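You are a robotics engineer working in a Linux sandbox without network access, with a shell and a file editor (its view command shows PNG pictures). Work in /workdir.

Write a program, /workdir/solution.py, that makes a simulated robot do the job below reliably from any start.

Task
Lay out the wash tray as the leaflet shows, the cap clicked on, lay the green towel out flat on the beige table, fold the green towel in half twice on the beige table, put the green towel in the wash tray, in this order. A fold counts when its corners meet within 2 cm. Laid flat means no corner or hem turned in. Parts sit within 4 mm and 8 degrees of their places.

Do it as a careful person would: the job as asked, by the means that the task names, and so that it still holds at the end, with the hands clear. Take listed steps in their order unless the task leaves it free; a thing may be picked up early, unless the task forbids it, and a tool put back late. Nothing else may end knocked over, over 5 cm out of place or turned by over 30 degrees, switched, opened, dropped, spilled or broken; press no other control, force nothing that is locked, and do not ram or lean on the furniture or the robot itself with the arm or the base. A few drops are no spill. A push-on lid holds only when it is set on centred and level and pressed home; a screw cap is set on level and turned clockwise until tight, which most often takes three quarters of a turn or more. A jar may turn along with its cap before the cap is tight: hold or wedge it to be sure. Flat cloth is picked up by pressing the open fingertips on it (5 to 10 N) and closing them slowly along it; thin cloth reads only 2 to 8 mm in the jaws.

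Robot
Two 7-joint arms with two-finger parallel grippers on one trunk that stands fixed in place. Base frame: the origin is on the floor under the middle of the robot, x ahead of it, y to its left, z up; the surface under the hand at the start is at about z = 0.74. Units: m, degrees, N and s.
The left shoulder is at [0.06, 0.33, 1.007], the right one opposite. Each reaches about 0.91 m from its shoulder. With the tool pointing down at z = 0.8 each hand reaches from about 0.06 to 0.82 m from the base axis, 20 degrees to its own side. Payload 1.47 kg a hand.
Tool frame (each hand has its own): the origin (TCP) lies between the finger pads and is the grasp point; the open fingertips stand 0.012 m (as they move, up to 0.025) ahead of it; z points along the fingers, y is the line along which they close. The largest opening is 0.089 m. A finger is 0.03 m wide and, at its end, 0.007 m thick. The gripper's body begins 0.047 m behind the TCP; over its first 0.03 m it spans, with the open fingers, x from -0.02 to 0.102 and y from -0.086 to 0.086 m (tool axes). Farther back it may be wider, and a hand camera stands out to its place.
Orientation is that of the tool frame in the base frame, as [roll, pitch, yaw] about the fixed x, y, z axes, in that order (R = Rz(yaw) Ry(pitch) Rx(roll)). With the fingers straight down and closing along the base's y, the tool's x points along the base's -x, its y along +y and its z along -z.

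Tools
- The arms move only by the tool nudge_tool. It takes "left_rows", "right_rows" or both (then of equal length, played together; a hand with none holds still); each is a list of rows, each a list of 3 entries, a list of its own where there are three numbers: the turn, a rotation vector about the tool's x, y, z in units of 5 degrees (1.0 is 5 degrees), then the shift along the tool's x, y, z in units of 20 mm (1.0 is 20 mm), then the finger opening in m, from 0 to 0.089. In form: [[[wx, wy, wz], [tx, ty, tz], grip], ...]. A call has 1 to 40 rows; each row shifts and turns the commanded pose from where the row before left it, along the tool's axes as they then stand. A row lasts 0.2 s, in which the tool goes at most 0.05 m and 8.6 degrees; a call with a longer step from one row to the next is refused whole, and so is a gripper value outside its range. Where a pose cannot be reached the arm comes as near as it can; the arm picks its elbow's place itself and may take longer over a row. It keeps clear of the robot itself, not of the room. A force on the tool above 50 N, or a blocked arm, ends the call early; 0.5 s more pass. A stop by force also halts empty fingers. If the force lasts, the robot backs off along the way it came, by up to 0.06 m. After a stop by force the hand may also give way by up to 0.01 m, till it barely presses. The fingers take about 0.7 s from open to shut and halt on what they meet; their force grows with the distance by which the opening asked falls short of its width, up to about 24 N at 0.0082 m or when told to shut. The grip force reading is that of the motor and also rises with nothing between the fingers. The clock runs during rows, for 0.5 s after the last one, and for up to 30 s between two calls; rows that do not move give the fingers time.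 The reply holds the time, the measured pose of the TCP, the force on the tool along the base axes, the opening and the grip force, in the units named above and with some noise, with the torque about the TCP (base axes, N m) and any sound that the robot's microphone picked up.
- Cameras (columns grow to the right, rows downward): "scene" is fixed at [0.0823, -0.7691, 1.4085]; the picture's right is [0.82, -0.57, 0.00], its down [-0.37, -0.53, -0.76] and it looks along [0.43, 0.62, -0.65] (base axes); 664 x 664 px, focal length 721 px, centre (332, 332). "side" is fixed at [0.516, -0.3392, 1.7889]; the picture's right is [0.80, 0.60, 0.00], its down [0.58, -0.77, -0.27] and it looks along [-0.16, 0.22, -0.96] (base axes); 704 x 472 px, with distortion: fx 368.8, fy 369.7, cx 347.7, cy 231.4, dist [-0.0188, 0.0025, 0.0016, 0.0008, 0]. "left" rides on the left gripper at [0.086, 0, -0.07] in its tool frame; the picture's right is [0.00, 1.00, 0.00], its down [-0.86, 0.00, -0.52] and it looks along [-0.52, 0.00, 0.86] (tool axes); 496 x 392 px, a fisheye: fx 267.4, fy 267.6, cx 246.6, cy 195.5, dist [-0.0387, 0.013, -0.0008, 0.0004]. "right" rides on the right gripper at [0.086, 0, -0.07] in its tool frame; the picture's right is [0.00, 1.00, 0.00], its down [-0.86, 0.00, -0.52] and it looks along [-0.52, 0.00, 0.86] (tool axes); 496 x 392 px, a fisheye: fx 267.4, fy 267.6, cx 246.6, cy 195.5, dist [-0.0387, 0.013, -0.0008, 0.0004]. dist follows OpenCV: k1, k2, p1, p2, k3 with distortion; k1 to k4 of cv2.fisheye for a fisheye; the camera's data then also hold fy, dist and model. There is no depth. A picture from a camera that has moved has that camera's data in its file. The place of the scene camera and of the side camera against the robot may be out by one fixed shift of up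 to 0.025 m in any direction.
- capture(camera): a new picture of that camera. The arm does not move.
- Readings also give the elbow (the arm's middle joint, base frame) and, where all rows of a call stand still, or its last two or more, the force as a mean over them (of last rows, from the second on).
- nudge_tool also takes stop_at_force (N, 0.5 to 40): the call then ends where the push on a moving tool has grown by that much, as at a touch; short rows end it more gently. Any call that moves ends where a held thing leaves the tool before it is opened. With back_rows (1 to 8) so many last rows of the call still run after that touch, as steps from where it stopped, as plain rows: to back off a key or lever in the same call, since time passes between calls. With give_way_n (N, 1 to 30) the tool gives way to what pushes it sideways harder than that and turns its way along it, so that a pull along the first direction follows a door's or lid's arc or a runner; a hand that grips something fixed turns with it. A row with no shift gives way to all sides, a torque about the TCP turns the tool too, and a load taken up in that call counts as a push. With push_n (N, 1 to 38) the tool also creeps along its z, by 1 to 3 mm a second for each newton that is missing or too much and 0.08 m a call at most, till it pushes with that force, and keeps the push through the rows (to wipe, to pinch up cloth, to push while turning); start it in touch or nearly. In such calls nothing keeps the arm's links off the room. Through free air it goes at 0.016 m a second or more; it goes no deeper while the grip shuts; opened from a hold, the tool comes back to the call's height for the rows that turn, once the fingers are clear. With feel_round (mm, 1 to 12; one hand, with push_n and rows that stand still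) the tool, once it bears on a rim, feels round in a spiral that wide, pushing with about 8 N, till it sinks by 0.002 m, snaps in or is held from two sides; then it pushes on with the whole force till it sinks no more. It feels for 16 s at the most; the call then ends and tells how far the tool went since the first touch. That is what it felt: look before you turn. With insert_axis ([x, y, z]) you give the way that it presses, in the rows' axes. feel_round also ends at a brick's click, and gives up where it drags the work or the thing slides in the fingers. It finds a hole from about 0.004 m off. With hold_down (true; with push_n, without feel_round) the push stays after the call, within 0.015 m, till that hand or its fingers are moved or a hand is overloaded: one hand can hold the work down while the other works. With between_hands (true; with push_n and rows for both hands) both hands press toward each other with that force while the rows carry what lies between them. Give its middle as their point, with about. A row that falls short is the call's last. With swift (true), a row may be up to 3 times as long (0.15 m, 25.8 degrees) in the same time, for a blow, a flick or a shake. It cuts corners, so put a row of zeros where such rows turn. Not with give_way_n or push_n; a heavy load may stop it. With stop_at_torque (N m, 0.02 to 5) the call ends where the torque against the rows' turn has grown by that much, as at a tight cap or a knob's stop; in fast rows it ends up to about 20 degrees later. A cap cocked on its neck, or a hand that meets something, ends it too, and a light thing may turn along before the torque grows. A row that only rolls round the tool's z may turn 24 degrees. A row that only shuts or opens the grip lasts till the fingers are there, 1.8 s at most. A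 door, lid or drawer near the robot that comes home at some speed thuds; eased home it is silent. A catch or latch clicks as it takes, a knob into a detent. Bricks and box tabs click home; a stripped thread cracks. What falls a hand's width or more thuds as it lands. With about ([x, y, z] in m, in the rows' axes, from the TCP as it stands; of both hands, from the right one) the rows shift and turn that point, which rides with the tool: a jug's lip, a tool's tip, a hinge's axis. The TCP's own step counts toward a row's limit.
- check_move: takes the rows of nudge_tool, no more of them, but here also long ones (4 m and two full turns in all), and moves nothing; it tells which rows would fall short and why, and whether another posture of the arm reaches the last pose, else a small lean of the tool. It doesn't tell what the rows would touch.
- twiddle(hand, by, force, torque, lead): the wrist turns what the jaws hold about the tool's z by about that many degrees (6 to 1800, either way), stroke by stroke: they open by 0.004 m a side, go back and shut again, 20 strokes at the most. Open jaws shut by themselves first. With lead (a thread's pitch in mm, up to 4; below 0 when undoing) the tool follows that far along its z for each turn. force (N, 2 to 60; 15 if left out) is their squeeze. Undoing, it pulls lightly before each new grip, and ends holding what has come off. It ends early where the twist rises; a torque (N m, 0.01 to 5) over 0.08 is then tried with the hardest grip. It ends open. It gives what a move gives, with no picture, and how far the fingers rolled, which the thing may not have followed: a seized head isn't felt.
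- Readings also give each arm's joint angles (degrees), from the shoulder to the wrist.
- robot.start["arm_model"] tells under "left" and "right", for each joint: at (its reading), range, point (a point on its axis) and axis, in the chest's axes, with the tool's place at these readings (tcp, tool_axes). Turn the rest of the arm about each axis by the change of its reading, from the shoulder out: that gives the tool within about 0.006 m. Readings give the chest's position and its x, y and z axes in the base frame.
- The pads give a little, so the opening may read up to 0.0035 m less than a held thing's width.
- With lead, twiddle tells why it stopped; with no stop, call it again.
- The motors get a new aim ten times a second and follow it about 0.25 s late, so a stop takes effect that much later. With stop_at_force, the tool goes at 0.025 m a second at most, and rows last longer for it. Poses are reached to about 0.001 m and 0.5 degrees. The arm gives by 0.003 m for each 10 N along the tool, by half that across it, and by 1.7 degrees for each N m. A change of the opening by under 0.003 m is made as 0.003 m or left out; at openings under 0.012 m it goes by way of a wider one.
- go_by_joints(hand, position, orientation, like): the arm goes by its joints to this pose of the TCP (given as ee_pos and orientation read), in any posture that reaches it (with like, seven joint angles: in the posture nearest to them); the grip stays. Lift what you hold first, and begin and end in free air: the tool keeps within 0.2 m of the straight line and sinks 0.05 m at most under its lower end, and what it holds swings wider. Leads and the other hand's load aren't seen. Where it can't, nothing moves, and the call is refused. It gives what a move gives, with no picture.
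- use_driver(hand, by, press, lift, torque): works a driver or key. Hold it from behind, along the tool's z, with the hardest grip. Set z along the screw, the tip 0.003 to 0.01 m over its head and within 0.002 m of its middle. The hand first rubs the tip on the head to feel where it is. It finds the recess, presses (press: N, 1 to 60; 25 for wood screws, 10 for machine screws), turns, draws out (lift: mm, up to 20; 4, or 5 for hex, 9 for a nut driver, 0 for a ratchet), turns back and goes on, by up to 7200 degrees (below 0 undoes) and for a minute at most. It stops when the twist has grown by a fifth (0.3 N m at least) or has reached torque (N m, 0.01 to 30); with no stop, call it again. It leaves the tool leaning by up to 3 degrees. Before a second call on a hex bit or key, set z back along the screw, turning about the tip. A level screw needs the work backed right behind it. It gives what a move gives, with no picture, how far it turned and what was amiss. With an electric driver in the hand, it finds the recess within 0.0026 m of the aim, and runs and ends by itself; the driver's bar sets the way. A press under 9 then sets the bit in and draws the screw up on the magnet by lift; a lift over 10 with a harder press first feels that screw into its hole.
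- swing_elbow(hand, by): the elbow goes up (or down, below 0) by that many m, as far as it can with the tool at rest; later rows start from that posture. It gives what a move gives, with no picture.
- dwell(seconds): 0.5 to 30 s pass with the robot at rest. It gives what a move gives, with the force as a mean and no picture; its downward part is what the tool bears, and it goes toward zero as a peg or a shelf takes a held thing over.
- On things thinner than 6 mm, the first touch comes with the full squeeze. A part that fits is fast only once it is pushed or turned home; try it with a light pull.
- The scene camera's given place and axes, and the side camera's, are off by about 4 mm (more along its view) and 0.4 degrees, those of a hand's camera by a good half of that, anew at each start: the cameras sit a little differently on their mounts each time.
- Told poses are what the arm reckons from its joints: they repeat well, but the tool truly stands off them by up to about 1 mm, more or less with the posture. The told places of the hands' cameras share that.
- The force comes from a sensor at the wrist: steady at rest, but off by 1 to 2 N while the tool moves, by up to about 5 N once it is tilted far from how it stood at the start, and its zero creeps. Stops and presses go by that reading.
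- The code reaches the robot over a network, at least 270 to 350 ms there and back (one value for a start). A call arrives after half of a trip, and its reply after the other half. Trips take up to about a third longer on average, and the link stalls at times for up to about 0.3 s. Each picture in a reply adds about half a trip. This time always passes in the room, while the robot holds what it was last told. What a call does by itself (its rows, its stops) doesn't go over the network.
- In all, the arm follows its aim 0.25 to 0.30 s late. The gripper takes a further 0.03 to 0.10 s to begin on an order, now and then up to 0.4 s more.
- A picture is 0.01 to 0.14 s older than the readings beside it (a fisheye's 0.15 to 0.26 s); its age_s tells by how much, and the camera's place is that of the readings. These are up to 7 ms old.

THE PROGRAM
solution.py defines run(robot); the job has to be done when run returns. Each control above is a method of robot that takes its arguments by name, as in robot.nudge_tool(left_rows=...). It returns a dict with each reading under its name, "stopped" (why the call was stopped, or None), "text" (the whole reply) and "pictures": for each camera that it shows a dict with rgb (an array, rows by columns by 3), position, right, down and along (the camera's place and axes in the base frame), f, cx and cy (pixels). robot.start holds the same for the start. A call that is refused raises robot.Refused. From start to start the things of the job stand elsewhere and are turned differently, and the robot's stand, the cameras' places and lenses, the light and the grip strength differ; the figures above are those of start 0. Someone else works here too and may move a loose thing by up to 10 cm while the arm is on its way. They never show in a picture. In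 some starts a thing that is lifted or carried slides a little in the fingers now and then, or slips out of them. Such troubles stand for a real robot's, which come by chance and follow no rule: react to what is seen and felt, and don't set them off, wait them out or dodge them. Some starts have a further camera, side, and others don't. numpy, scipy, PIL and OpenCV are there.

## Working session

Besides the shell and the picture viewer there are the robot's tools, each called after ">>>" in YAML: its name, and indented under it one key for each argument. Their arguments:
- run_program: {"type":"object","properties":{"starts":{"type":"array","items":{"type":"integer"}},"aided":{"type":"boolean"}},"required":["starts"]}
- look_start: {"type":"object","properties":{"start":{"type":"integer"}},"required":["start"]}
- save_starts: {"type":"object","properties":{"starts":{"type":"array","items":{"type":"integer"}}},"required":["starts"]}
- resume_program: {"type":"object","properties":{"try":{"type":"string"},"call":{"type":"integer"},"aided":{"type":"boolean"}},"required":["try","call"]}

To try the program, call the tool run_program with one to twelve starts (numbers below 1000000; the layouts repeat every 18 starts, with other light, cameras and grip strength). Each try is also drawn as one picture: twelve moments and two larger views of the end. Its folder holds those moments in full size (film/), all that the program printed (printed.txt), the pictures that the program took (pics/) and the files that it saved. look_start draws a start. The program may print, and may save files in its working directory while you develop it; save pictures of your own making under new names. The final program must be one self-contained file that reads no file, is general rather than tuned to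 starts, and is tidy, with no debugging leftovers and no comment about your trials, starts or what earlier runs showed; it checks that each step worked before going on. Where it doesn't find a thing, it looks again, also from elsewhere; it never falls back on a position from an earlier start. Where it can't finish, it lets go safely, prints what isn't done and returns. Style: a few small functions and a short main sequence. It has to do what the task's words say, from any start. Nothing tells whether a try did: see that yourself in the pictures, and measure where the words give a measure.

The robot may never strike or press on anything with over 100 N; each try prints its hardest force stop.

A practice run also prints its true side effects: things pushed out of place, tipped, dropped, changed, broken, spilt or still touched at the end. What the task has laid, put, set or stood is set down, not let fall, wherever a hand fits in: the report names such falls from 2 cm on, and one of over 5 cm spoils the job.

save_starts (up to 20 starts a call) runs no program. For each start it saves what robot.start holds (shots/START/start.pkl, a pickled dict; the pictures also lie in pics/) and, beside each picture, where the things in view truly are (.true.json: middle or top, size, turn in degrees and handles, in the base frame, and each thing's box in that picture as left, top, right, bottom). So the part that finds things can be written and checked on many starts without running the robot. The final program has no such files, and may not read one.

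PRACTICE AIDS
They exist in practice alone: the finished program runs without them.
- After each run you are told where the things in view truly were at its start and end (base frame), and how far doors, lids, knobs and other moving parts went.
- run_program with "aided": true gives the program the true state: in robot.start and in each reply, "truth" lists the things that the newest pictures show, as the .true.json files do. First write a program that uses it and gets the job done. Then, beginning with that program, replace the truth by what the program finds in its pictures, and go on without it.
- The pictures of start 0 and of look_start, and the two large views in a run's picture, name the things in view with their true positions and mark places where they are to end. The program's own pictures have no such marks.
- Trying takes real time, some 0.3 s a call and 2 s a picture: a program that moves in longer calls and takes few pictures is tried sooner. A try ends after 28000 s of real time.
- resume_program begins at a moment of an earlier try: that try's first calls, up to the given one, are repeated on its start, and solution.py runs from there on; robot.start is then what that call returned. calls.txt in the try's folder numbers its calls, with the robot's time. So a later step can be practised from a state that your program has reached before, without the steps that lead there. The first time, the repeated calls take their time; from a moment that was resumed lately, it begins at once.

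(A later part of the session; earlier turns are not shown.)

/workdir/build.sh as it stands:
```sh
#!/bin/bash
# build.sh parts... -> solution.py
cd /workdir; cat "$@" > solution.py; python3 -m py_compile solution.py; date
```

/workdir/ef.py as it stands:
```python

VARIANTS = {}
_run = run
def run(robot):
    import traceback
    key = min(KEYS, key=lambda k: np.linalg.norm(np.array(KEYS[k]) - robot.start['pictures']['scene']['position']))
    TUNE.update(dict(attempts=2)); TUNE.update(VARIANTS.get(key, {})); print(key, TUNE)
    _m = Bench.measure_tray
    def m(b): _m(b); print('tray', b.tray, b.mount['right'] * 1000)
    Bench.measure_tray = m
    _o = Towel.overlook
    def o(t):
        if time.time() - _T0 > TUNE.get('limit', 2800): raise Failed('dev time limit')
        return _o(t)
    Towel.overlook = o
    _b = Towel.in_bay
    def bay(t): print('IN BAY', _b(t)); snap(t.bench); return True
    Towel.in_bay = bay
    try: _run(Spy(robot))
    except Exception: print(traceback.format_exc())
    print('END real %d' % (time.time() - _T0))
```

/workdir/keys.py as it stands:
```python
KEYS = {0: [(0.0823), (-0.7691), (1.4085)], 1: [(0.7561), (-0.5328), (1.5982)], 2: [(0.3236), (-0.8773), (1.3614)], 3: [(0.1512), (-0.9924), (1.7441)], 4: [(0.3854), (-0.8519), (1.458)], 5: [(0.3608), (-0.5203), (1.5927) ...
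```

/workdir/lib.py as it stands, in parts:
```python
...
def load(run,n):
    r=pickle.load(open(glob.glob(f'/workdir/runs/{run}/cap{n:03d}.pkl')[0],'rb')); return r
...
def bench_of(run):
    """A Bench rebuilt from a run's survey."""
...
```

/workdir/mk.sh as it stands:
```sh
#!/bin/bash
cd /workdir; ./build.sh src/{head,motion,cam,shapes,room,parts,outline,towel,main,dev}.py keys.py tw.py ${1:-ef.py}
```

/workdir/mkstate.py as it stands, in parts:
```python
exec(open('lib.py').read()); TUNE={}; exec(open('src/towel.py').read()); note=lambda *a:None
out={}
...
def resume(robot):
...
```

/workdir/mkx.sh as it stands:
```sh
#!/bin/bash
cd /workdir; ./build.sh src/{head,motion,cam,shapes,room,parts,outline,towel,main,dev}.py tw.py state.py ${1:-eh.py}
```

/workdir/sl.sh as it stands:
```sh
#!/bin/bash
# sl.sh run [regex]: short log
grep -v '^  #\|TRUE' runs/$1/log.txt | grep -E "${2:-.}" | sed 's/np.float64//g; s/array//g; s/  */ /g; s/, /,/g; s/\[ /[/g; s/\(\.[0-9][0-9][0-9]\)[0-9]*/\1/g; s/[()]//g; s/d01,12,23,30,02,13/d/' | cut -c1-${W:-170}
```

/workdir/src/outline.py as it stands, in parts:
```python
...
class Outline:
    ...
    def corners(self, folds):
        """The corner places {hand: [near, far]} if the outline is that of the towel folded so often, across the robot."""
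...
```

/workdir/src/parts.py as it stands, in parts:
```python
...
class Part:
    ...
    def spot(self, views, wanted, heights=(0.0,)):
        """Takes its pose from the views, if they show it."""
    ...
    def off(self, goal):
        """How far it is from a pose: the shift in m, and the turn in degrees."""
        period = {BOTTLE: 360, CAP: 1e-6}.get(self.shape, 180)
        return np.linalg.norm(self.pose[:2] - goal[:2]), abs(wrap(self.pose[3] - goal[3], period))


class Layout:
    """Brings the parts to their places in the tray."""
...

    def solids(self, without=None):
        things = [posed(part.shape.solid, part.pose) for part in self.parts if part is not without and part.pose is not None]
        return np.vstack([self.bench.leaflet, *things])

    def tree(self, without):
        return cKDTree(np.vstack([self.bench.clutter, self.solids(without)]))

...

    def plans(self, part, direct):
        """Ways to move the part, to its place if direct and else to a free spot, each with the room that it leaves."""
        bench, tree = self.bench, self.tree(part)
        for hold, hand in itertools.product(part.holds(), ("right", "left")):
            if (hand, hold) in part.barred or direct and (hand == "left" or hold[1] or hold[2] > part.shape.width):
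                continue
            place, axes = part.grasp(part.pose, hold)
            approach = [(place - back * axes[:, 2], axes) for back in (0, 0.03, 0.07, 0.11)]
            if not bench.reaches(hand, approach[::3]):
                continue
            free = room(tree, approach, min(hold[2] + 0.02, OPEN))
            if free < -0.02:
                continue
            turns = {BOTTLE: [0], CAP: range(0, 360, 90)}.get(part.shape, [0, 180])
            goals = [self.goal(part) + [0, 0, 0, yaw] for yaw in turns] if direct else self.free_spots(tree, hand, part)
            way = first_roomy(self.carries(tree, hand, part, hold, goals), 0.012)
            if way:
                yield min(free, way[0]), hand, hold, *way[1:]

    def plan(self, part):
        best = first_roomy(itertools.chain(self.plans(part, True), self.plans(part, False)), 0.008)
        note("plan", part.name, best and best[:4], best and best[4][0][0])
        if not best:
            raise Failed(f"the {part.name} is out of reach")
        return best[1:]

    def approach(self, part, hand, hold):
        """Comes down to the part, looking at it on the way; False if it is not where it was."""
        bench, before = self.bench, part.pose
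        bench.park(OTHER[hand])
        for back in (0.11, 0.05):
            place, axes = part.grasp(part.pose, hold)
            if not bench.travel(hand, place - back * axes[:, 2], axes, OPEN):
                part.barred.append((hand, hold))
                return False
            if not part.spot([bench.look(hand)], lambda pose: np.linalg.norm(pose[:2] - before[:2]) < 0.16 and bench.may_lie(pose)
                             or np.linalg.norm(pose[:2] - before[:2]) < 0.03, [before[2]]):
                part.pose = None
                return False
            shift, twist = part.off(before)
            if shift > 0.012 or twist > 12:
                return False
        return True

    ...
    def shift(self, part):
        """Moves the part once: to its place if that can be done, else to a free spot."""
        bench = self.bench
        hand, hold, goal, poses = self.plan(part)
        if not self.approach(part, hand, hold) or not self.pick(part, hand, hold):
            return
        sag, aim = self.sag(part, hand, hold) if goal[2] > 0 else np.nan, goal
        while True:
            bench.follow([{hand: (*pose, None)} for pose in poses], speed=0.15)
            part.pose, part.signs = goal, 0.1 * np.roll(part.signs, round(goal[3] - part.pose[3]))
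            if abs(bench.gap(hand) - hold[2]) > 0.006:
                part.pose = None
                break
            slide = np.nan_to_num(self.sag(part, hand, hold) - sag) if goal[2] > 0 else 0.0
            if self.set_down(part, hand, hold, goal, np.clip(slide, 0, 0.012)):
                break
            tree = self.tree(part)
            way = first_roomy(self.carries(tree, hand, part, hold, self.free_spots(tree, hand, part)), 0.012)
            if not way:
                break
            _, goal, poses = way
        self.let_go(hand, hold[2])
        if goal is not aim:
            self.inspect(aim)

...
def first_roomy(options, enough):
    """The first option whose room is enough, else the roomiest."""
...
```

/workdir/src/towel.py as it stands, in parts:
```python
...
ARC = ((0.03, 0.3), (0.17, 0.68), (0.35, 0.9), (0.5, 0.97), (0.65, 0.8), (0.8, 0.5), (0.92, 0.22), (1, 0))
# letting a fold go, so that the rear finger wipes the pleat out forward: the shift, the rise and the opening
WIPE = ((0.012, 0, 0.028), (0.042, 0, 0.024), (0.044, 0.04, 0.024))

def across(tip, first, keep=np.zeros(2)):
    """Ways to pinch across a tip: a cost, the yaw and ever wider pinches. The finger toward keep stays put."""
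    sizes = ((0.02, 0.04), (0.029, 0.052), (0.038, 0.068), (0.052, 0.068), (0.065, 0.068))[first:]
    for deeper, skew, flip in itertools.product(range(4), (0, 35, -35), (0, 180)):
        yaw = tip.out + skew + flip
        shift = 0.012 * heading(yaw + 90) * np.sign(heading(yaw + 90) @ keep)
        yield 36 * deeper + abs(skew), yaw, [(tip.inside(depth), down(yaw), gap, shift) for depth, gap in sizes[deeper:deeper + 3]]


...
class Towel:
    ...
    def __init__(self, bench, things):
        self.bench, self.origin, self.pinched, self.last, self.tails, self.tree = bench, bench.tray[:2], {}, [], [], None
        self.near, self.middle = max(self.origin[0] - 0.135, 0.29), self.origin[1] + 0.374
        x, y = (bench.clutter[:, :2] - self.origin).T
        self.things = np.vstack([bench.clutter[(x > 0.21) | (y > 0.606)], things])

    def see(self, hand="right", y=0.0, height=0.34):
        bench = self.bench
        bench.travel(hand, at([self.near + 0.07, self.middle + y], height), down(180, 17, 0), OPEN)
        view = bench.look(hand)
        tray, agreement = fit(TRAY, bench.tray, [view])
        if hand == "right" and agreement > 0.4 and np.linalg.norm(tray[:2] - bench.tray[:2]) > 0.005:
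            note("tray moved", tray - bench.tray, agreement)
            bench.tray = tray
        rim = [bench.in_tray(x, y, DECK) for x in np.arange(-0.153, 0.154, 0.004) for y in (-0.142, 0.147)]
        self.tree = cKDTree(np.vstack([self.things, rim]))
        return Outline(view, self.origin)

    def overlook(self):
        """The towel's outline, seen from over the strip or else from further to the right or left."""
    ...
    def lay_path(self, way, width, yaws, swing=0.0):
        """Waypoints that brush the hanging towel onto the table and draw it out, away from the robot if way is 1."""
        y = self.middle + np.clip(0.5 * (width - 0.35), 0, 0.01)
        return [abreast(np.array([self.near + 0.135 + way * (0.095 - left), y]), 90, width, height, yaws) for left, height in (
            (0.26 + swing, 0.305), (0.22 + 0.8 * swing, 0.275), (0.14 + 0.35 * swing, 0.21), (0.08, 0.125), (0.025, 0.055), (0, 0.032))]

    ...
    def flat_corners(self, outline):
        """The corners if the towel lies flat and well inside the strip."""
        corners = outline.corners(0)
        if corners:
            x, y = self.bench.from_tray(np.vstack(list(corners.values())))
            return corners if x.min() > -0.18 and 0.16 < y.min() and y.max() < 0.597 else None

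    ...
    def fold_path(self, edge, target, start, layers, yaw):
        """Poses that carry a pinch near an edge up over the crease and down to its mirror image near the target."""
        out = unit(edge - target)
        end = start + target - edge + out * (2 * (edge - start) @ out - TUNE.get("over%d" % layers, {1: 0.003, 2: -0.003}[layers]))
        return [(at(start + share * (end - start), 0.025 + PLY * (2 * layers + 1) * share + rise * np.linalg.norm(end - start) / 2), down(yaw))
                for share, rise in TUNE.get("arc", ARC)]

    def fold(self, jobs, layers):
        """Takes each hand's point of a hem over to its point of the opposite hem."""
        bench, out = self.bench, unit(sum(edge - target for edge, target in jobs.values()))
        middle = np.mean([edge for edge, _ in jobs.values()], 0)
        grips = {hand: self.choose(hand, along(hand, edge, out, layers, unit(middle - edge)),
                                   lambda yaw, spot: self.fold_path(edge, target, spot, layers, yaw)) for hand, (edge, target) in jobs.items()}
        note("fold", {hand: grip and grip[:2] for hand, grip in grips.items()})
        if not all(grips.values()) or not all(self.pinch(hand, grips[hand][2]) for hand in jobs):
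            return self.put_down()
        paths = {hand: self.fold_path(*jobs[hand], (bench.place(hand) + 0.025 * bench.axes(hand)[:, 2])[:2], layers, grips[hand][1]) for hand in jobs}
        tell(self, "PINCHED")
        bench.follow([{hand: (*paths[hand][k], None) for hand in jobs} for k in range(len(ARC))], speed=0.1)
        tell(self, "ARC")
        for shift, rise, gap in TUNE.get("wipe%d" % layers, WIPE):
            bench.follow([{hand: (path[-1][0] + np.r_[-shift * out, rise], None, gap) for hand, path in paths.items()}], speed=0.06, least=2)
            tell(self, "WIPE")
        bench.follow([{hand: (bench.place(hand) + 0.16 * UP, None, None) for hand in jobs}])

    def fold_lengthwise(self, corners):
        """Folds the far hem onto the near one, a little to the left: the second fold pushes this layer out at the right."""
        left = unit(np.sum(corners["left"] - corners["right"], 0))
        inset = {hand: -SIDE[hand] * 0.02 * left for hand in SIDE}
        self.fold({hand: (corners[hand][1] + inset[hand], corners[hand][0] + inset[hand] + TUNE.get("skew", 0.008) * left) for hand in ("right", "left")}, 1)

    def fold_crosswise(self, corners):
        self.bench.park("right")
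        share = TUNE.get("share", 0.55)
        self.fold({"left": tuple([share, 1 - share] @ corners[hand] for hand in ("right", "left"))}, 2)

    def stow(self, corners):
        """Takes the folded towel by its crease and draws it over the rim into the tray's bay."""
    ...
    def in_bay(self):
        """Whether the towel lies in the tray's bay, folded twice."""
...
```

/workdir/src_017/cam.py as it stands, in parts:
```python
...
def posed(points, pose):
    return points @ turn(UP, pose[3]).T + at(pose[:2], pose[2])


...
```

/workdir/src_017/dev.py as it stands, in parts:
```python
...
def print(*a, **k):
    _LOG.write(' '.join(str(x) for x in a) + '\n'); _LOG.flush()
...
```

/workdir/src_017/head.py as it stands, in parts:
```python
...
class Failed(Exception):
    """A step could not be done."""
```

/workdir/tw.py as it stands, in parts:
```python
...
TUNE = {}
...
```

View /workdir/v/a.png

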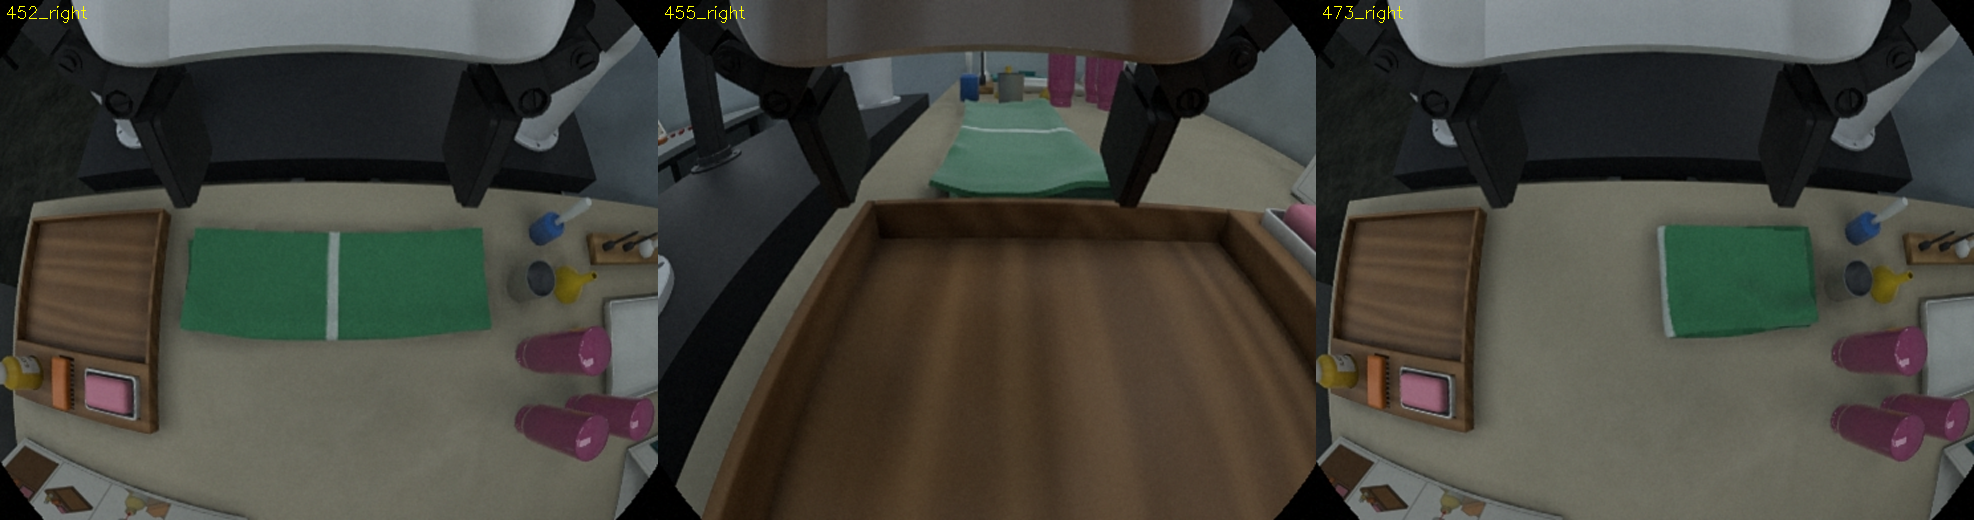

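```bash
cd /workdir && grep -n -A32 '^plan soap -' runs/019_start22/log.txt | cut -c1-210; for r in runs/*_start4 runs/*_start11; do echo $r; ./sl.sh ${r#runs/} '^plan' 2>/dev/null | cut -c1-70; done 2>/dev/null | tail -40
```

```text
plan soap 0.016,'right',0,0,0.044,[0.602,-0.355,0.024 ,90.253] [0.637 
plan scrubber 0.023,'right',0,0,0.032,[0.602,-0.448,0.018 ,179.888] [0
plan bottle 0.025,'left',160,-15,0.05,[0.578,-0.210,0. ,-73.812] [0.75
plan bottle 0.025,'left',100,-15,0.05,[0.578,-0.210,0. ,-26.628] [0.75
plan bottle 0.023,'right',0,0,0.05,[0.603,-0.530,0.008 ,179.926] [0.57
plan bottle 0.018,'right',0,0,0.05,[0.603,-0.530,0.008 ,179.995] [0.60
plan cap 0.035,'right',0,0,0.033,[0.605,-0.529,0.094 ,179. ] [0.711 -0
plan cap 0.009,'right',0,0,0.033,[0.605,-0.529,0.094 ,179. ] [0.374 -0
plan cap 0.008,'right',0,0,0.033,[0.605,-0.529,0.094 ,179. ] [0.384 -0
plan cap 0.008,'right',20,0,0.033,[0.605,-0.529,0.094 ,179. ] [0.387 -
plan cap 0.008,'right',0,0,0.033,[0.605,-0.529,0.094 ,179. ] [0.393 -0
plan cap 0.008,'right',0,0,0.033,[0.605,-0.529,0.094 ,179. ] [0.384 -0
plan cap 0.009,'right',0,0,0.033,[0.605,-0.529,0.094 ,179. ] [0.379 -0
plan cap 0.008,'right',0,0,0.033,[0.605,-0.529,0.094 ,179. ] [0.375 -0
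plan cap 0.008,'right',0,0,0.033,[0.605,-0.529,0.094 ,179. ] [0.382 -0
plan cap 0.008,'right',20,0,0.033,[0.605,-0.529,0.094 ,179. ] [0.386 -
runs/013_start4
runs/014_start4
runs/016_start4
runs/017_start4
runs/009_start11
plan soap dish 0.021,'right',0,0,0.058,[0.600,-0.303,0.02 ,90.105] [0.
plan soap 0.015,'right',0,0,0.044,[0.601,-0.302,0.024 ,90.152] [0.657 
plan soap 0.015,'right',0,0,0.044,[0.601,-0.302,0.024 ,90.152] [0.599 
plan scrubber 0.027,'right',180,-30,0.032,[0.635,-0.158,0. ,22.213] [0
plan scrubber 0.030,'right',180,0,0.032,[0.601,-0.396,0.018 ,-0.000] [
plan bottle 0.040,'left',0,0,0.05,[0.575,-0.158,0. ,72.601] [0.744 0.2
plan bottle 0.030,'right',0,0,0.05,[0.601,-0.478,0.008 ,180.091] [0.57
plan bottle 0.030,'right',0,0,0.05,[0.601,-0.478,0.008 ,180.091] [0.57
plan cap 0.028,'right',0,-15,0.033,[0.635,-0.158 ,0. ,163.440] [0.756 
plan cap 0.012,'right',20,0,0.033,[0.602,-0.478,0.094 ,-88.5 ] [0.719 
plan cap 0.013,'right',0,0,0.033,[0.602,-0.478,0.094 ,-178.5 ] [0.375 
plan cap 0.012,'right',0,0,0.033,[0.602,-0.478,0.094 ,-178.5 ] [0.375 
plan cap 0.012,'right',60,0,0.033,[0.602,-0.478,0.094 ,-178.5 ] [0.451
plan cap 0.012,'right',60,0,0.033,[0.602,-0.478,0.094 ,-178.5 ] [0.437
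plan cap 0.012,'right',60,0,0.033,[0.602,-0.478,0.094 ,-178.5 ] [0.437
plan cap 0.014,'right',80,0,0.033,[0.602,-0.478,0.094 ,-178.5 ] [0.398
runs/011_start11
runs/012_start11
runs/015_start11
```

```bash
cd /workdir && awk '/^plan soap np|^plan soap \(/{c=30} c>0{print; c--}' runs/019_start22/log.txt | sed 's/np.float64//g; s/array//g; s/  */ /g' | cut -c1-190 | head -30; grep -h '^plan soap (' runs/0*_start4/log.txt | sed 's/np.float64//g; s/array//g; s/  */ /g' | cut -c1-150
```

```text
plan soap ((-0.011746242314326895), 'right', (90, -54, 0.074), ([ 0.6378, -0.1498, 0. , 83.2981])) [ 0.8544 -0.0207 0.8467]
 #51 102.4 (1.8) nudge r [0.5615, -0.4116, 1.0093] F[0.3, 0.3, -0.4] g88.8/0 q[-4, 6, -4, 102, 0, 71, 114] 
 #52 104.7 (1.6) go_by r [0.7657, -0.0151, 1.0105] F[0.4, 0.8, 0.3] g88.8/0 q[27, 34, 0, 80, -59, 27, 75] 
 #53 107.1 (2.5) nudge r [0.7657, -0.0165, 0.8326] F[0.4, 0.2, 0.1] g88.8/0 q[34, 51, -13, 79, -79, 16, 105] 
 TRUE yellow lotion bottle [0.754, 0.063, 0.793] 46.0 0
 #54 capture right real 189 took 1.4
spot soap [ 0.8619 -0.0222 0. 86.3161] 1.0
 #55 109.0 (1.8) nudge r [0.8155, -0.019, 0.8058] F[0.5, -1.2, 9.8] g88.8/0 q[28, 63, -9, 63, -72, 16, 97] 
 TRUE yellow lotion bottle [0.774, 0.074, 0.797] 48.0 21
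 #56 capture right real 192 took 1.5
 TRUE yellow lotion bottle [0.774, 0.073, 0.797] 48.0 20
spot soap [ 0.8622 -0.0223 0. 86.4818] 1.0
 #57 110.9 (1.7) nudge r [0.8341, -0.0229, 0.7989] F[5.0, -3.4, 20.8] g88.8/0 q[26, 68, -6, 55, -68, 18, 91] 
 TRUE yellow lotion bottle [0.787, 0.073, 0.796] 54.0 33
 #58 112.5 (2.4) nudge {'stop_at_force': 5} r [0.8396, -0.0217, 0.7964] F[0.4, 1.0, 0.0] g88.8/0 q[25, 70, -5, 52, -66, 18, 88] STOP
 TRUE yellow lotion bottle [0.82, 0.097, 0.767] 105.0 87
 #59 115.3 (2.2) nudge r [0.8398, -0.0222, 0.7948] F[0.33, 0.27, 0.05] g86.1/0 q[25, 70, -5, 52, -66, 19, 89] 
 TRUE yellow lotion bottle [0.81, 0.106, 0.765] -67.0 90
 #60 117.0 (1.2) nudge r [0.7991, -0.0206, 0.8239] F[0.0, 0.5, 0.3] g86.1/0 q[30, 57, -11, 70, -73, 16, 100] 
plan soap None None
The job is not finished: the soap is out of reach.
 #61 119.2 (2.0) nudge r [0.7998, -0.0195, 1.0109] F[0.8, 0.6, -0.2] g86.1/0 q[24, 41, 1, 71, -55, 28, 71] 
 #62 124.8 (4.0) go_by r [0.3594, -0.3999, 1.0998] F[0.0, 0.3, -0.2] g86.1/0 q[-14, -20, -2, 113, 4, 100, -161] 
END real 205
plan soap ((-0.011577442737128261), 'right', (90, -54, 0.074), ([ 0.6375, -0.2107, 0. , 77.4793])) [ 0.8541 -0.0211 0.8397]
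plan soap ((0.01652271720828211), 'right', (0, 0, 0.044), ([ 0.6028, -0.3558, 0.024 , 90.2535])) [ 0.6375 -0.2107 0.8314]
```

```bash
cd /workdir && python3 - <<'E'
s=open('src/parts.py').read()
old=s[s.index("    def plan(self, part):"):s.index("    def approach(")]
new='''    def best_plan(self, part, kinds=(True, False), absent=None):
        """The first roomy way to move the part, as if the absent one were not there."""
        tree = self.tree(part, absent)
        return first_roomy((plan for direct in kinds for plan in self.plans(tree, part, direct)), 0.008) or (-1.0,)

    def plan(self, part):
        """The part to move next and how: this one, or else a loose one that is in its way."""
        best = self.best_plan(part)
        loose = [other for other in self.parts if other is not part and other not in self.placed and other.pose is not None]
        for other in sorted(loose, key=lambda other: other.off(part.pose)[0]) if best[0] < 0.003 else []:
            if self.best_plan(part, absent=other)[0] > best[0] + 0.003:
                aside = self.best_plan(other, [False])
                if aside[0] > best[0]:
                    part, best = other, aside
                    break
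        note("plan", part.name, best[:4], best[0] > -1 and best[4][0][0])
        if best[0] < -0.008:
            raise Failed(f"the {part.name} is out of reach")
        return part, *best[1:]

'''
s=s.replace(old,new)
s=s.replace('''    def plans(self, part, direct):
        """Ways to move the part, to its place if direct and else to a free spot, each with the room that it leaves."""
        bench, tree = self.bench, self.tree(part)
''','''    def plans(self, tree, part, direct):
        """Ways to move the part, to its place if direct and else to a free spot, each with the room that it leaves."""
        bench = self.bench
''')
s=s.replace('''    def solids(self, without=None):
        things = [posed(part.shape.solid, part.pose) for part in self.parts if part is not without and part.pose is not None]''','''    def solids(self, *without):
        things = [posed(part.shape.solid, part.pose) for part in self.parts if part not in without and part.pose is not None]''')
s=s.replace('''    def tree(self, without):
        return cKDTree(np.vstack([self.bench.clutter, self.solids(without)]))''','''    def tree(self, *without):
        return cKDTree(np.vstack([self.bench.clutter, self.solids(*without)]))''')
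s=s.replace('''        """Moves the part once: to its place if that can be done, else to a free spot."""
        bench = self.bench
        hand, hold, goal, poses = self.plan(part)''','''        """Makes one move: the part to its place if that can be done, else it or one in its way to a free spot."""
        bench = self.bench
        part, hand, hold, goal, poses = self.plan(part)''')
open('src/parts.py','w').write(s)

s=open('src/towel.py').read()
old=s[s.index("# letting a fold go"):s.index("def across(")]
new='''# letting one or two layers go, so that the rear finger rolls their pleat out forward: the shift, the rise and the opening
WIPES = {1: ((0.028, 0.002, 0.06), (0.042, 0.008, 0.06), (0.062, 0.016, 0.06)), 2: ((0.016, 0, 0.04), (0.026, 0.008, 0.04), (0.04, 0.018, 0.036))}


'''
s=s.replace(old,new).replace('TUNE.get("wipe%d" % layers, WIPE)','TUNE.get("wipe%d" % layers, WIPES[layers])')
s=s.replace('{1: 0.003, 2: -0.003}','{1: -0.006, 2: -0.002}').replace('TUNE.get("skew", 0.008)','TUNE.get("skew", 0.011)')
s=s.replace("for y in (-0.142, 0.147)]","for y in (-0.142, 0.144)]").replace("self.origin[1] + 0.374","self.origin[1] + 0.377")
s=s.replace("np.clip(0.5 * (width - 0.35), 0, 0.01)","np.clip(0.5 * (width - 0.356), 0, 0.007)")
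s=s.replace("0.16 < y.min() and y.max() < 0.597","0.168 < y.min() and y.max() < 0.592")
open('src/towel.py','w').write(s)
E
cat > t15.py <<'E'
exec(open('lib.py').read()); TUNE={}
def note(*a):
    if a[0]=='plan': print(*a)
b=bench_of('019_start22'); L=Layout(b); dish,soap,scr,bot,cap=L.parts
dish.pose=L.goal(dish); L.placed=[dish]
for k in range(3):
    t0=time.time(); p,hand,hold,goal,poses=L.plan(soap); print(time.time()-t0); p.pose=goal
E
python3 t15.py; cat > eh.py <<'E'

def run(robot):
    import traceback
    try:
        t = resume(robot); b = t.bench
        t.fold_lengthwise(t.overlook().corners(0)); c = t.overlook().corners(1)
        t.fold_crosswise(c); c = t.overlook().corners(2); t.stow(c); t.in_bay()
    except Exception: print(traceback.format_exc())
    print('END real %d' % (time.time() - _T0))
E
./mkx.sh
```

```text
plan bottle (np.float64(0.02013450080364417), 'left', (160, -15, 0.05), array([  0.6358,  -0.1492,   0.    , -66.3615])) [0.7559 0.0605 0.8581]
2.0980677604675293
plan soap (np.float64(0.01402101182401479), 'right', (90, -54, 0.074), array([ 0.5159, -0.2094,  0.    , 80.7948])) [ 0.8544 -0.0207  0.8867]
0.9024300575256348
plan soap (np.float64(0.015364851778749392), 'right', (0, 0, 0.044), array([ 0.6015, -0.3543,  0.024 , 90.0619])) [ 0.5159 -0.2094  0.7924]
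0.031110525131225586
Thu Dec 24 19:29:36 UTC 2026
```

>>> resume_program:
  try: "019_start27"
  call: 371
  aided: true

```text
start 27: the program ran to its end; ended at 990 s after 52 calls; force stops 0; side effects: none; picture: runs/021_start27/film.png
truly, at the start (base frame, m): white soap dish middle [0.704, -0.003, 0.749], turned -134.0 degrees; pink soap middle [0.568, -0.092, 0.753], turned -21.0 degrees; orange hand scrubber middle [0.559, 0.031, 0.755], turned 121.0 degrees; yellow lotion bottle middle [0.66, 0.244, 0.793], turned -1.0 degrees; white push cap middle [0.661, 0.149, 0.751], turned 12.0 degrees; green towel middle [0.363, 0.024, 0.764], its own corners [[0.367, 0.01, 0.743], [0.303, -0.077, 0.751], [0.331, 0.104, 0.743], [0.48, -0.028, 0.743]], 24% lying open; beige table top [0.547, 0.183, 0.74], turned 90.0 degrees; wash tray top [0.351, -0.39, 0.746], turned 90.0 degrees; pink fridge bottle middle [0.445, 0.26, 0.815], turned 90.0 degrees; pink fridge bottle middle [0.54, 0.26, 0.815], turned 90.0 degrees; steel brush cup middle [0.35, 0.25, 0.77], turned -90.0 degrees; pink fridge bottle middle [0.54, 0.35, 0.815], turned 90.0 degrees; short bottle brush middle [0.272, 0.295, 0.806], turned -90.0 degrees; small yellow funnel middle [0.445, 0.35, 0.775], turned 90.0 degrees; small yellow funnel middle [0.35, 0.34, 0.775], turned 90.0 degrees; wash tray middle [0.395, -0.39, 0.754], turned -90.0 degrees
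truly, at the end (base frame, m): white soap dish middle [0.503, -0.306, 0.769], turned -90.0 degrees; pink soap middle [0.503, -0.308, 0.777], turned -90.0 degrees; orange hand scrubber middle [0.504, -0.399, 0.773], turned 90.0 degrees; yellow lotion bottle middle [0.503, -0.48, 0.801], turned -90.0 degrees; white push cap middle [0.503, -0.48, 0.853], turned 42.0 degrees; green towel middle [0.352, -0.37, 0.759], its own corners [[0.291, -0.276, 0.749], [0.289, -0.275, 0.755], [0.29, -0.27, 0.76], [0.293, -0.279, 0.766]], 26% lying open; beige table top [0.547, 0.183, 0.74], turned 90.0 degrees; wash tray top [0.353, -0.39, 0.746], turned 90.0 degrees; wash tray middle [0.397, -0.39, 0.754], turned -90.0 degrees; pink fridge bottle middle [0.445, 0.26, 0.815], turned 90.0 degrees; black funnel peg middle [0.295, 0.425, 0.795], turned -90.0 degrees; pink fridge bottle middle [0.54, 0.35, 0.815], turned 90.0 degrees; black funnel peg middle [0.295, 0.48, 0.795], turned -90.0 degrees; small yellow funnel middle [0.35, 0.34, 0.775], turned 90.0 degrees; short bottle brush middle [0.272, 0.295, 0.806], turned -90.0 degrees; white bottle peg middle [0.295, 0.54, 0.803], turned -90.0 degrees
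```

```bash
cd /workdir; W=200 ./sl.sh 021_start27 | grep -v 'SEEN'
```

```text
tray [0.396 -0.389 0. -0.358] [-1.030 0.901 -7.801 -0.110 2.114 -1.001] 019_start27
RESULT see real 7 [[-120,577],[154,577],[154,183],[-116,180]] z [4,3,3,14] d [274,394,270,397,479,480] 14 1.0
corners 0 0 [[0.275,0.274],[0.404,0.404],1.041] [91,3,83,4,90,1,84,5]
fold {'right': 0,-92.373,'left': 24.557,87.626}
pinch right 0.046 0.004 27.8 0.028
pinch left 0.046 0.004 27.8 0.028
 PINCHED [[-114,578,4],[116,578,2],[113,185,2],[-112,181,14]] top 19 {'l': [115,554,28],'r': [113,199,29]}
 ARC [[-120,576,4],[-73,586,18],[-73,193,17],[-113,182,15]] top 34 {'l': [-76,562,44],'r': [-74,207,44]}
 WIPE [[-118,577,3],[-120,582,14],[-120,194,19],[-112,182,11]] top 21 {'l': [-101,563,45],'r': [-101,207,46]}
 WIPE [[-118,577,3],[-120,582,14],[-120,194,19],[-112,182,11]] top 21 {'l': [-116,563,53],'r': [-115,209,53]}
 WIPE [[-118,577,3],[-120,582,14],[-120,194,19],[-112,182,11]] top 21 {'l': [-135,564,60],'r': [-136,209,60]}
RESULT see real 129 [[-118,577],[-120,582],[-120,194],[-112,182]] z [3,14,19,11] d [12,388,16,395,383,400] 21 0.51
corners 1 0 [[0.141,0.129],[0.408,0.415],0.539] [85,3,87,4,83,11,84,5]
fold {'left': 43.821,-179.274}
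pinch left 0.052 0.006 18.4 0.029
 PINCHED [[-118,573,3],[-120,578,14],[-119,200,26],[-99,186,3]] top 40 {'l': [-57,218,30]}
 ARC [[-121,582,3],[-124,587,12],[-127,551,56],[-111,523,31]] top 66 {'l': [-60,548,56]}
 WIPE [[-121,582,3],[-124,587,9],[-126,587,32],[-119,580,35]] top 58 {'l': [-61,562,57]}
 WIPE [[-121,582,3],[-124,587,9],[-126,593,14],[-119,585,20]] top 47 {'l': [-62,573,66]}
 WIPE [[-121,582,3],[-124,587,9],[-126,593,14],[-119,585,20]] top 46 {'l': [-62,586,76]}
RESULT see real 239 [[-121,582],[-124,587],[-126,593],[-119,585]] z [3,9,14,20] d [8,8,12,17,16,12] 46 0.27
corners 2 1 [[0.134,0.145 ],[0.212,0.207],0.293] [89,3,102,8,88,4,95,3]
stow 0,-176.693
pinch right 0.072 0.015 23.9 0.035
 PINCHED [[-120,585,3],[-123,591,9],[-125,596,14],[-118,587,20]] top 49 {'r': [-56,452,35]}
RESULT bay real 333 [[-106,113],[-108,114],[-107,119],[-104,110]] z [9,15,20,26] d [6,7,11,17,12,12] 51 0.26
corners 2 -2 [[0.137,0.143],[0.201,0.184],0.262] [92,2,97,1,82,5,83,7]
in bay -0.121 0.029 -0.080 0.119
END real 333
```

```bash
cd /workdir && python3 - <<'E'
import pickle,glob
prev=None
for f in sorted(glob.glob('runs/019_start26/cap*.pkl')):
    r=pickle.load(open(f,'rb'))
    for t in r.get('truth') or []:
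        if 'bottle brush' in t['name'] and t['centre']!=prev: print(f[-7:-4],t['centre'],t.get('tilt')); prev=t['centre']
E
grep -n 'tail\|REFUSED\|open_out\|capture' runs/019_start26/log.txt | cut -c1-140 | sed -n '38,70p'; sed -i "s/TUNE.get('limit', 2800)/TUNE.get('limit', 3000)/" ef.py; ./mk.sh
```

```text
003 [0.322, 0.345, 0.806] 0
347 [0.322, 0.346, 0.806] 0
383 [0.325, 0.431, 0.764] 84
218:  #145 capture right real 466 took 1.7
227:  #150 capture left real 478 took 1.9
230:  #152 capture left real 481 took 1.5
250:  #165 capture right real 510 took 2.2
253:  #167 capture right real 513 took 1.6
259:  #172 capture right real 521 took 1.8
263:  #174 capture right real 528 took 1.8
278:  #182 capture right real 548 took 1.9
282:  #186 capture right real 557 took 1.7
291:  #191 capture left real 572 took 1.8
294:  #193 capture left real 576 took 1.6
314:  #206 capture right real 614 took 2.4
317:  #208 capture right real 617 took 1.7
324:  #213 capture right real 625 took 1.7
328:  #215 capture right real 634 took 1.7
350:  #226 capture right real 660 took 1.6
354:open_out left [-0.1355  0.3278] 70.64331962173537 (0, np.float64(-107.86686340472187))
372:  #237 capture right real 754 took 5.1
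373:tail (array([-0.0747,  0.3883]), np.float64(90.34280428118934), np.float64(-108.24087231112196), 1, np.float64(0.18178826271663034))
386:  #247 capture right real 822 took 2.3
390:open_out left [-0.0873  0.3883] 101.82494181299008 (0, np.float64(-140.92094832255773))
410:  #258 capture right real 937 took 2.7
412:tail (array([-0.0446,  0.4628]), np.float64(79.4445478071021), np.float64(-29.77594773719642), 1, np.float64(0.11754685435754536))
426:  #268 capture right real 1012 took 2.1
430:open_out left [-0.0504  0.5759] 92.70476724419842 (0, np.float64(86.46949014149571))
451:  #280 capture right real 1182 took 2.5
452:tail (array([-0.0916,  0.4362]), np.float64(83.66705487429608), np.float64(-83.78717974945806), -1, np.float64(0.13280177142336708))
465:  #290 capture right real 1253 took 1.6
469:open_out left [-0.1576  0.5173] 74.42704349718893 (0, np.float64(166.0076794014612))
486:  #300 capture right real 1350 took 2.1
488:tail (array([-0.1626,  0.4201]), np.float64(52.683170866485106), np.float64(-93.63602800085565), -1, np.float64(0.1634888553146944))
503:  #310 capture right real 1413 took 1.8
507:open_out left [-0.1816  0.4201] 96.70601517681192 (0, np.float64(-122.880012090236))
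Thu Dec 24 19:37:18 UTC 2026
```

```bash
cd /workdir && awk '/  #347 /{p=1} p{print} /  #383 /{exit}' runs/019_start26/log.txt | grep -v 'RESULT\|SEEN\|corners\|TRUE' | sed 's/np.float64//g; s/array//g; s/  */ /g; s/ q\[[^]]*\]//' | cut -c1-150 | sed -n '12,46p'
```

```text
 #356 874.5 (5.1) nudge r [0.3842, -0.1148, 0.9899] F[0.6, -0.5, -1.2] g88.4/0 
 #357 capture right real 1896 took 2.5
tail (([0.0158, 0.4008]), (55.2065462029306), (-48.30542573431798), -1, (0.2014505649380125))
 #358 876.2 (5.3) nudge r [0.3842, -0.1148, 1.0107] F[0.7, -0.3, -0.8] g88.4/0 
 REFUSED go_by_joints it found no way there; nothing moved
 #359 877.6 (4.2) nudge l [0.3549, 0.2293, 1.0107] F[0.3, -0.1, -0.3] g6.8/11 
 #360 881.2 (12.9) go_by l [0.3602, 0.4001, 1.0997] F[0.3, 0.1, -0.5] g6.4/10 
 #361 884.9 (12.6) go_by r [0.45, 0.0784, 1.0101] F[-0.1, -0.6, 0.0] g88.4/0 
 #362 886.9 (7.1) nudge r [0.4498, 0.0788, 0.7999] F[0.1, -0.3, -0.1] g39.6/0 
 #363 889.7 (12.9) nudge {'stop_at_force': 5} r [0.4499, 0.0793, 0.7644] F[0.2, -0.2, 1.0] g39.6/0 STOP
 #364 891.9 (9.0) nudge {'push_n': 7} r [0.4494, 0.0796, 0.7654] F[-1.69, -1.83, 7.63] g8.8/2 
 #365 893.7 (8.2) nudge r [0.4495, 0.0794, 0.7646] F[0.2, -0.2, 2.7] g0.0/22 
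pinch right 0.04 0.0 22.4 0.024599999999999955
 #366 895.3 (8.6) nudge r [0.4432, 0.0857, 0.7999] F[0.2, -0.2, 0.2] g52.4/0 
 #367 898.2 (13.9) nudge {'stop_at_force': 5} r [0.4432, 0.0867, 0.7629] F[0.6, -0.4, 1.2] g52.4/0 STOP
 #368 901.2 (14.0) nudge {'push_n': 7} r [0.4435, 0.0874, 0.7653] F[-0.98, -1.64, 7.7] g7.6/0 
 #369 903.2 (8.5) nudge r [0.4418, 0.0863, 0.7644] F[-1.7, -0.8, 3.4] g0.0/23 
pinch right 0.052 0.0 22.7 0.024399999999999977
 #370 904.9 (7.5) nudge r [0.4375, 0.0943, 0.7996] F[-0.1, -0.2, 0.0] g68.0/0 
 #371 907.9 (16.0) nudge {'stop_at_force': 5} r [0.4367, 0.095, 0.7601] F[0.0, -0.6, 2.6] g65.2/0 STOP
 #372 911.6 (19.5) nudge {'push_n': 7} r [0.4359, 0.0949, 0.7654] F[-1.13, -1.72, 8.37] g8.4/0 
 #373 912.9 (7.0) nudge r [0.4353, 0.0944, 0.7646] F[-0.1, -0.3, 0.1] g0.0/22 
pinch right 0.068 0.0 22.5 0.024599999999999955
 #374 914.4 (7.4) nudge r [0.4362, 0.0951, 0.7648] F[0.07, -0.32, 0.44] g40.0/0 
 #375 916.4 (10.1) nudge r [0.4359, 0.0937, 1.0103] F[-0.2, -0.1, 0.1] g40.0/0 
 #376 919.2 (12.5) go_by r [0.3601, -0.4, 1.1005] F[-0.6, -0.3, 1.5] g40.0/0 
 #377 923.3 (16.6) nudge l [0.4545, 0.1339, 0.7914] F[-0.3, 0.5, 2.8] g6.4/10 
 #378 926.2 (13.0) nudge l [0.454, 0.1354, 0.7907] F[0.38, 0.43, 1.23] g39.6/0 
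 #379 928.3 (7.1) nudge l [0.4541, 0.1329, 1.0095] F[-0.1, 0.5, -0.5] g39.6/0 
 #380 930.9 (3.4) go_by l [0.3603, 0.3996, 1.1003] F[0.2, 0.5, 0.4] g39.6/0 
 #381 936.2 (5.6) go_by r [0.3846, 0.0347, 1.0808] F[0.3, -0.5, -1.4] g40.0/0 
 #382 937.9 (2.5) nudge r [0.3844, 0.035, 1.0793] F[0.8, -0.3, -1.0] g88.8/0 
 #383 capture right real 2144 took 1.6
```

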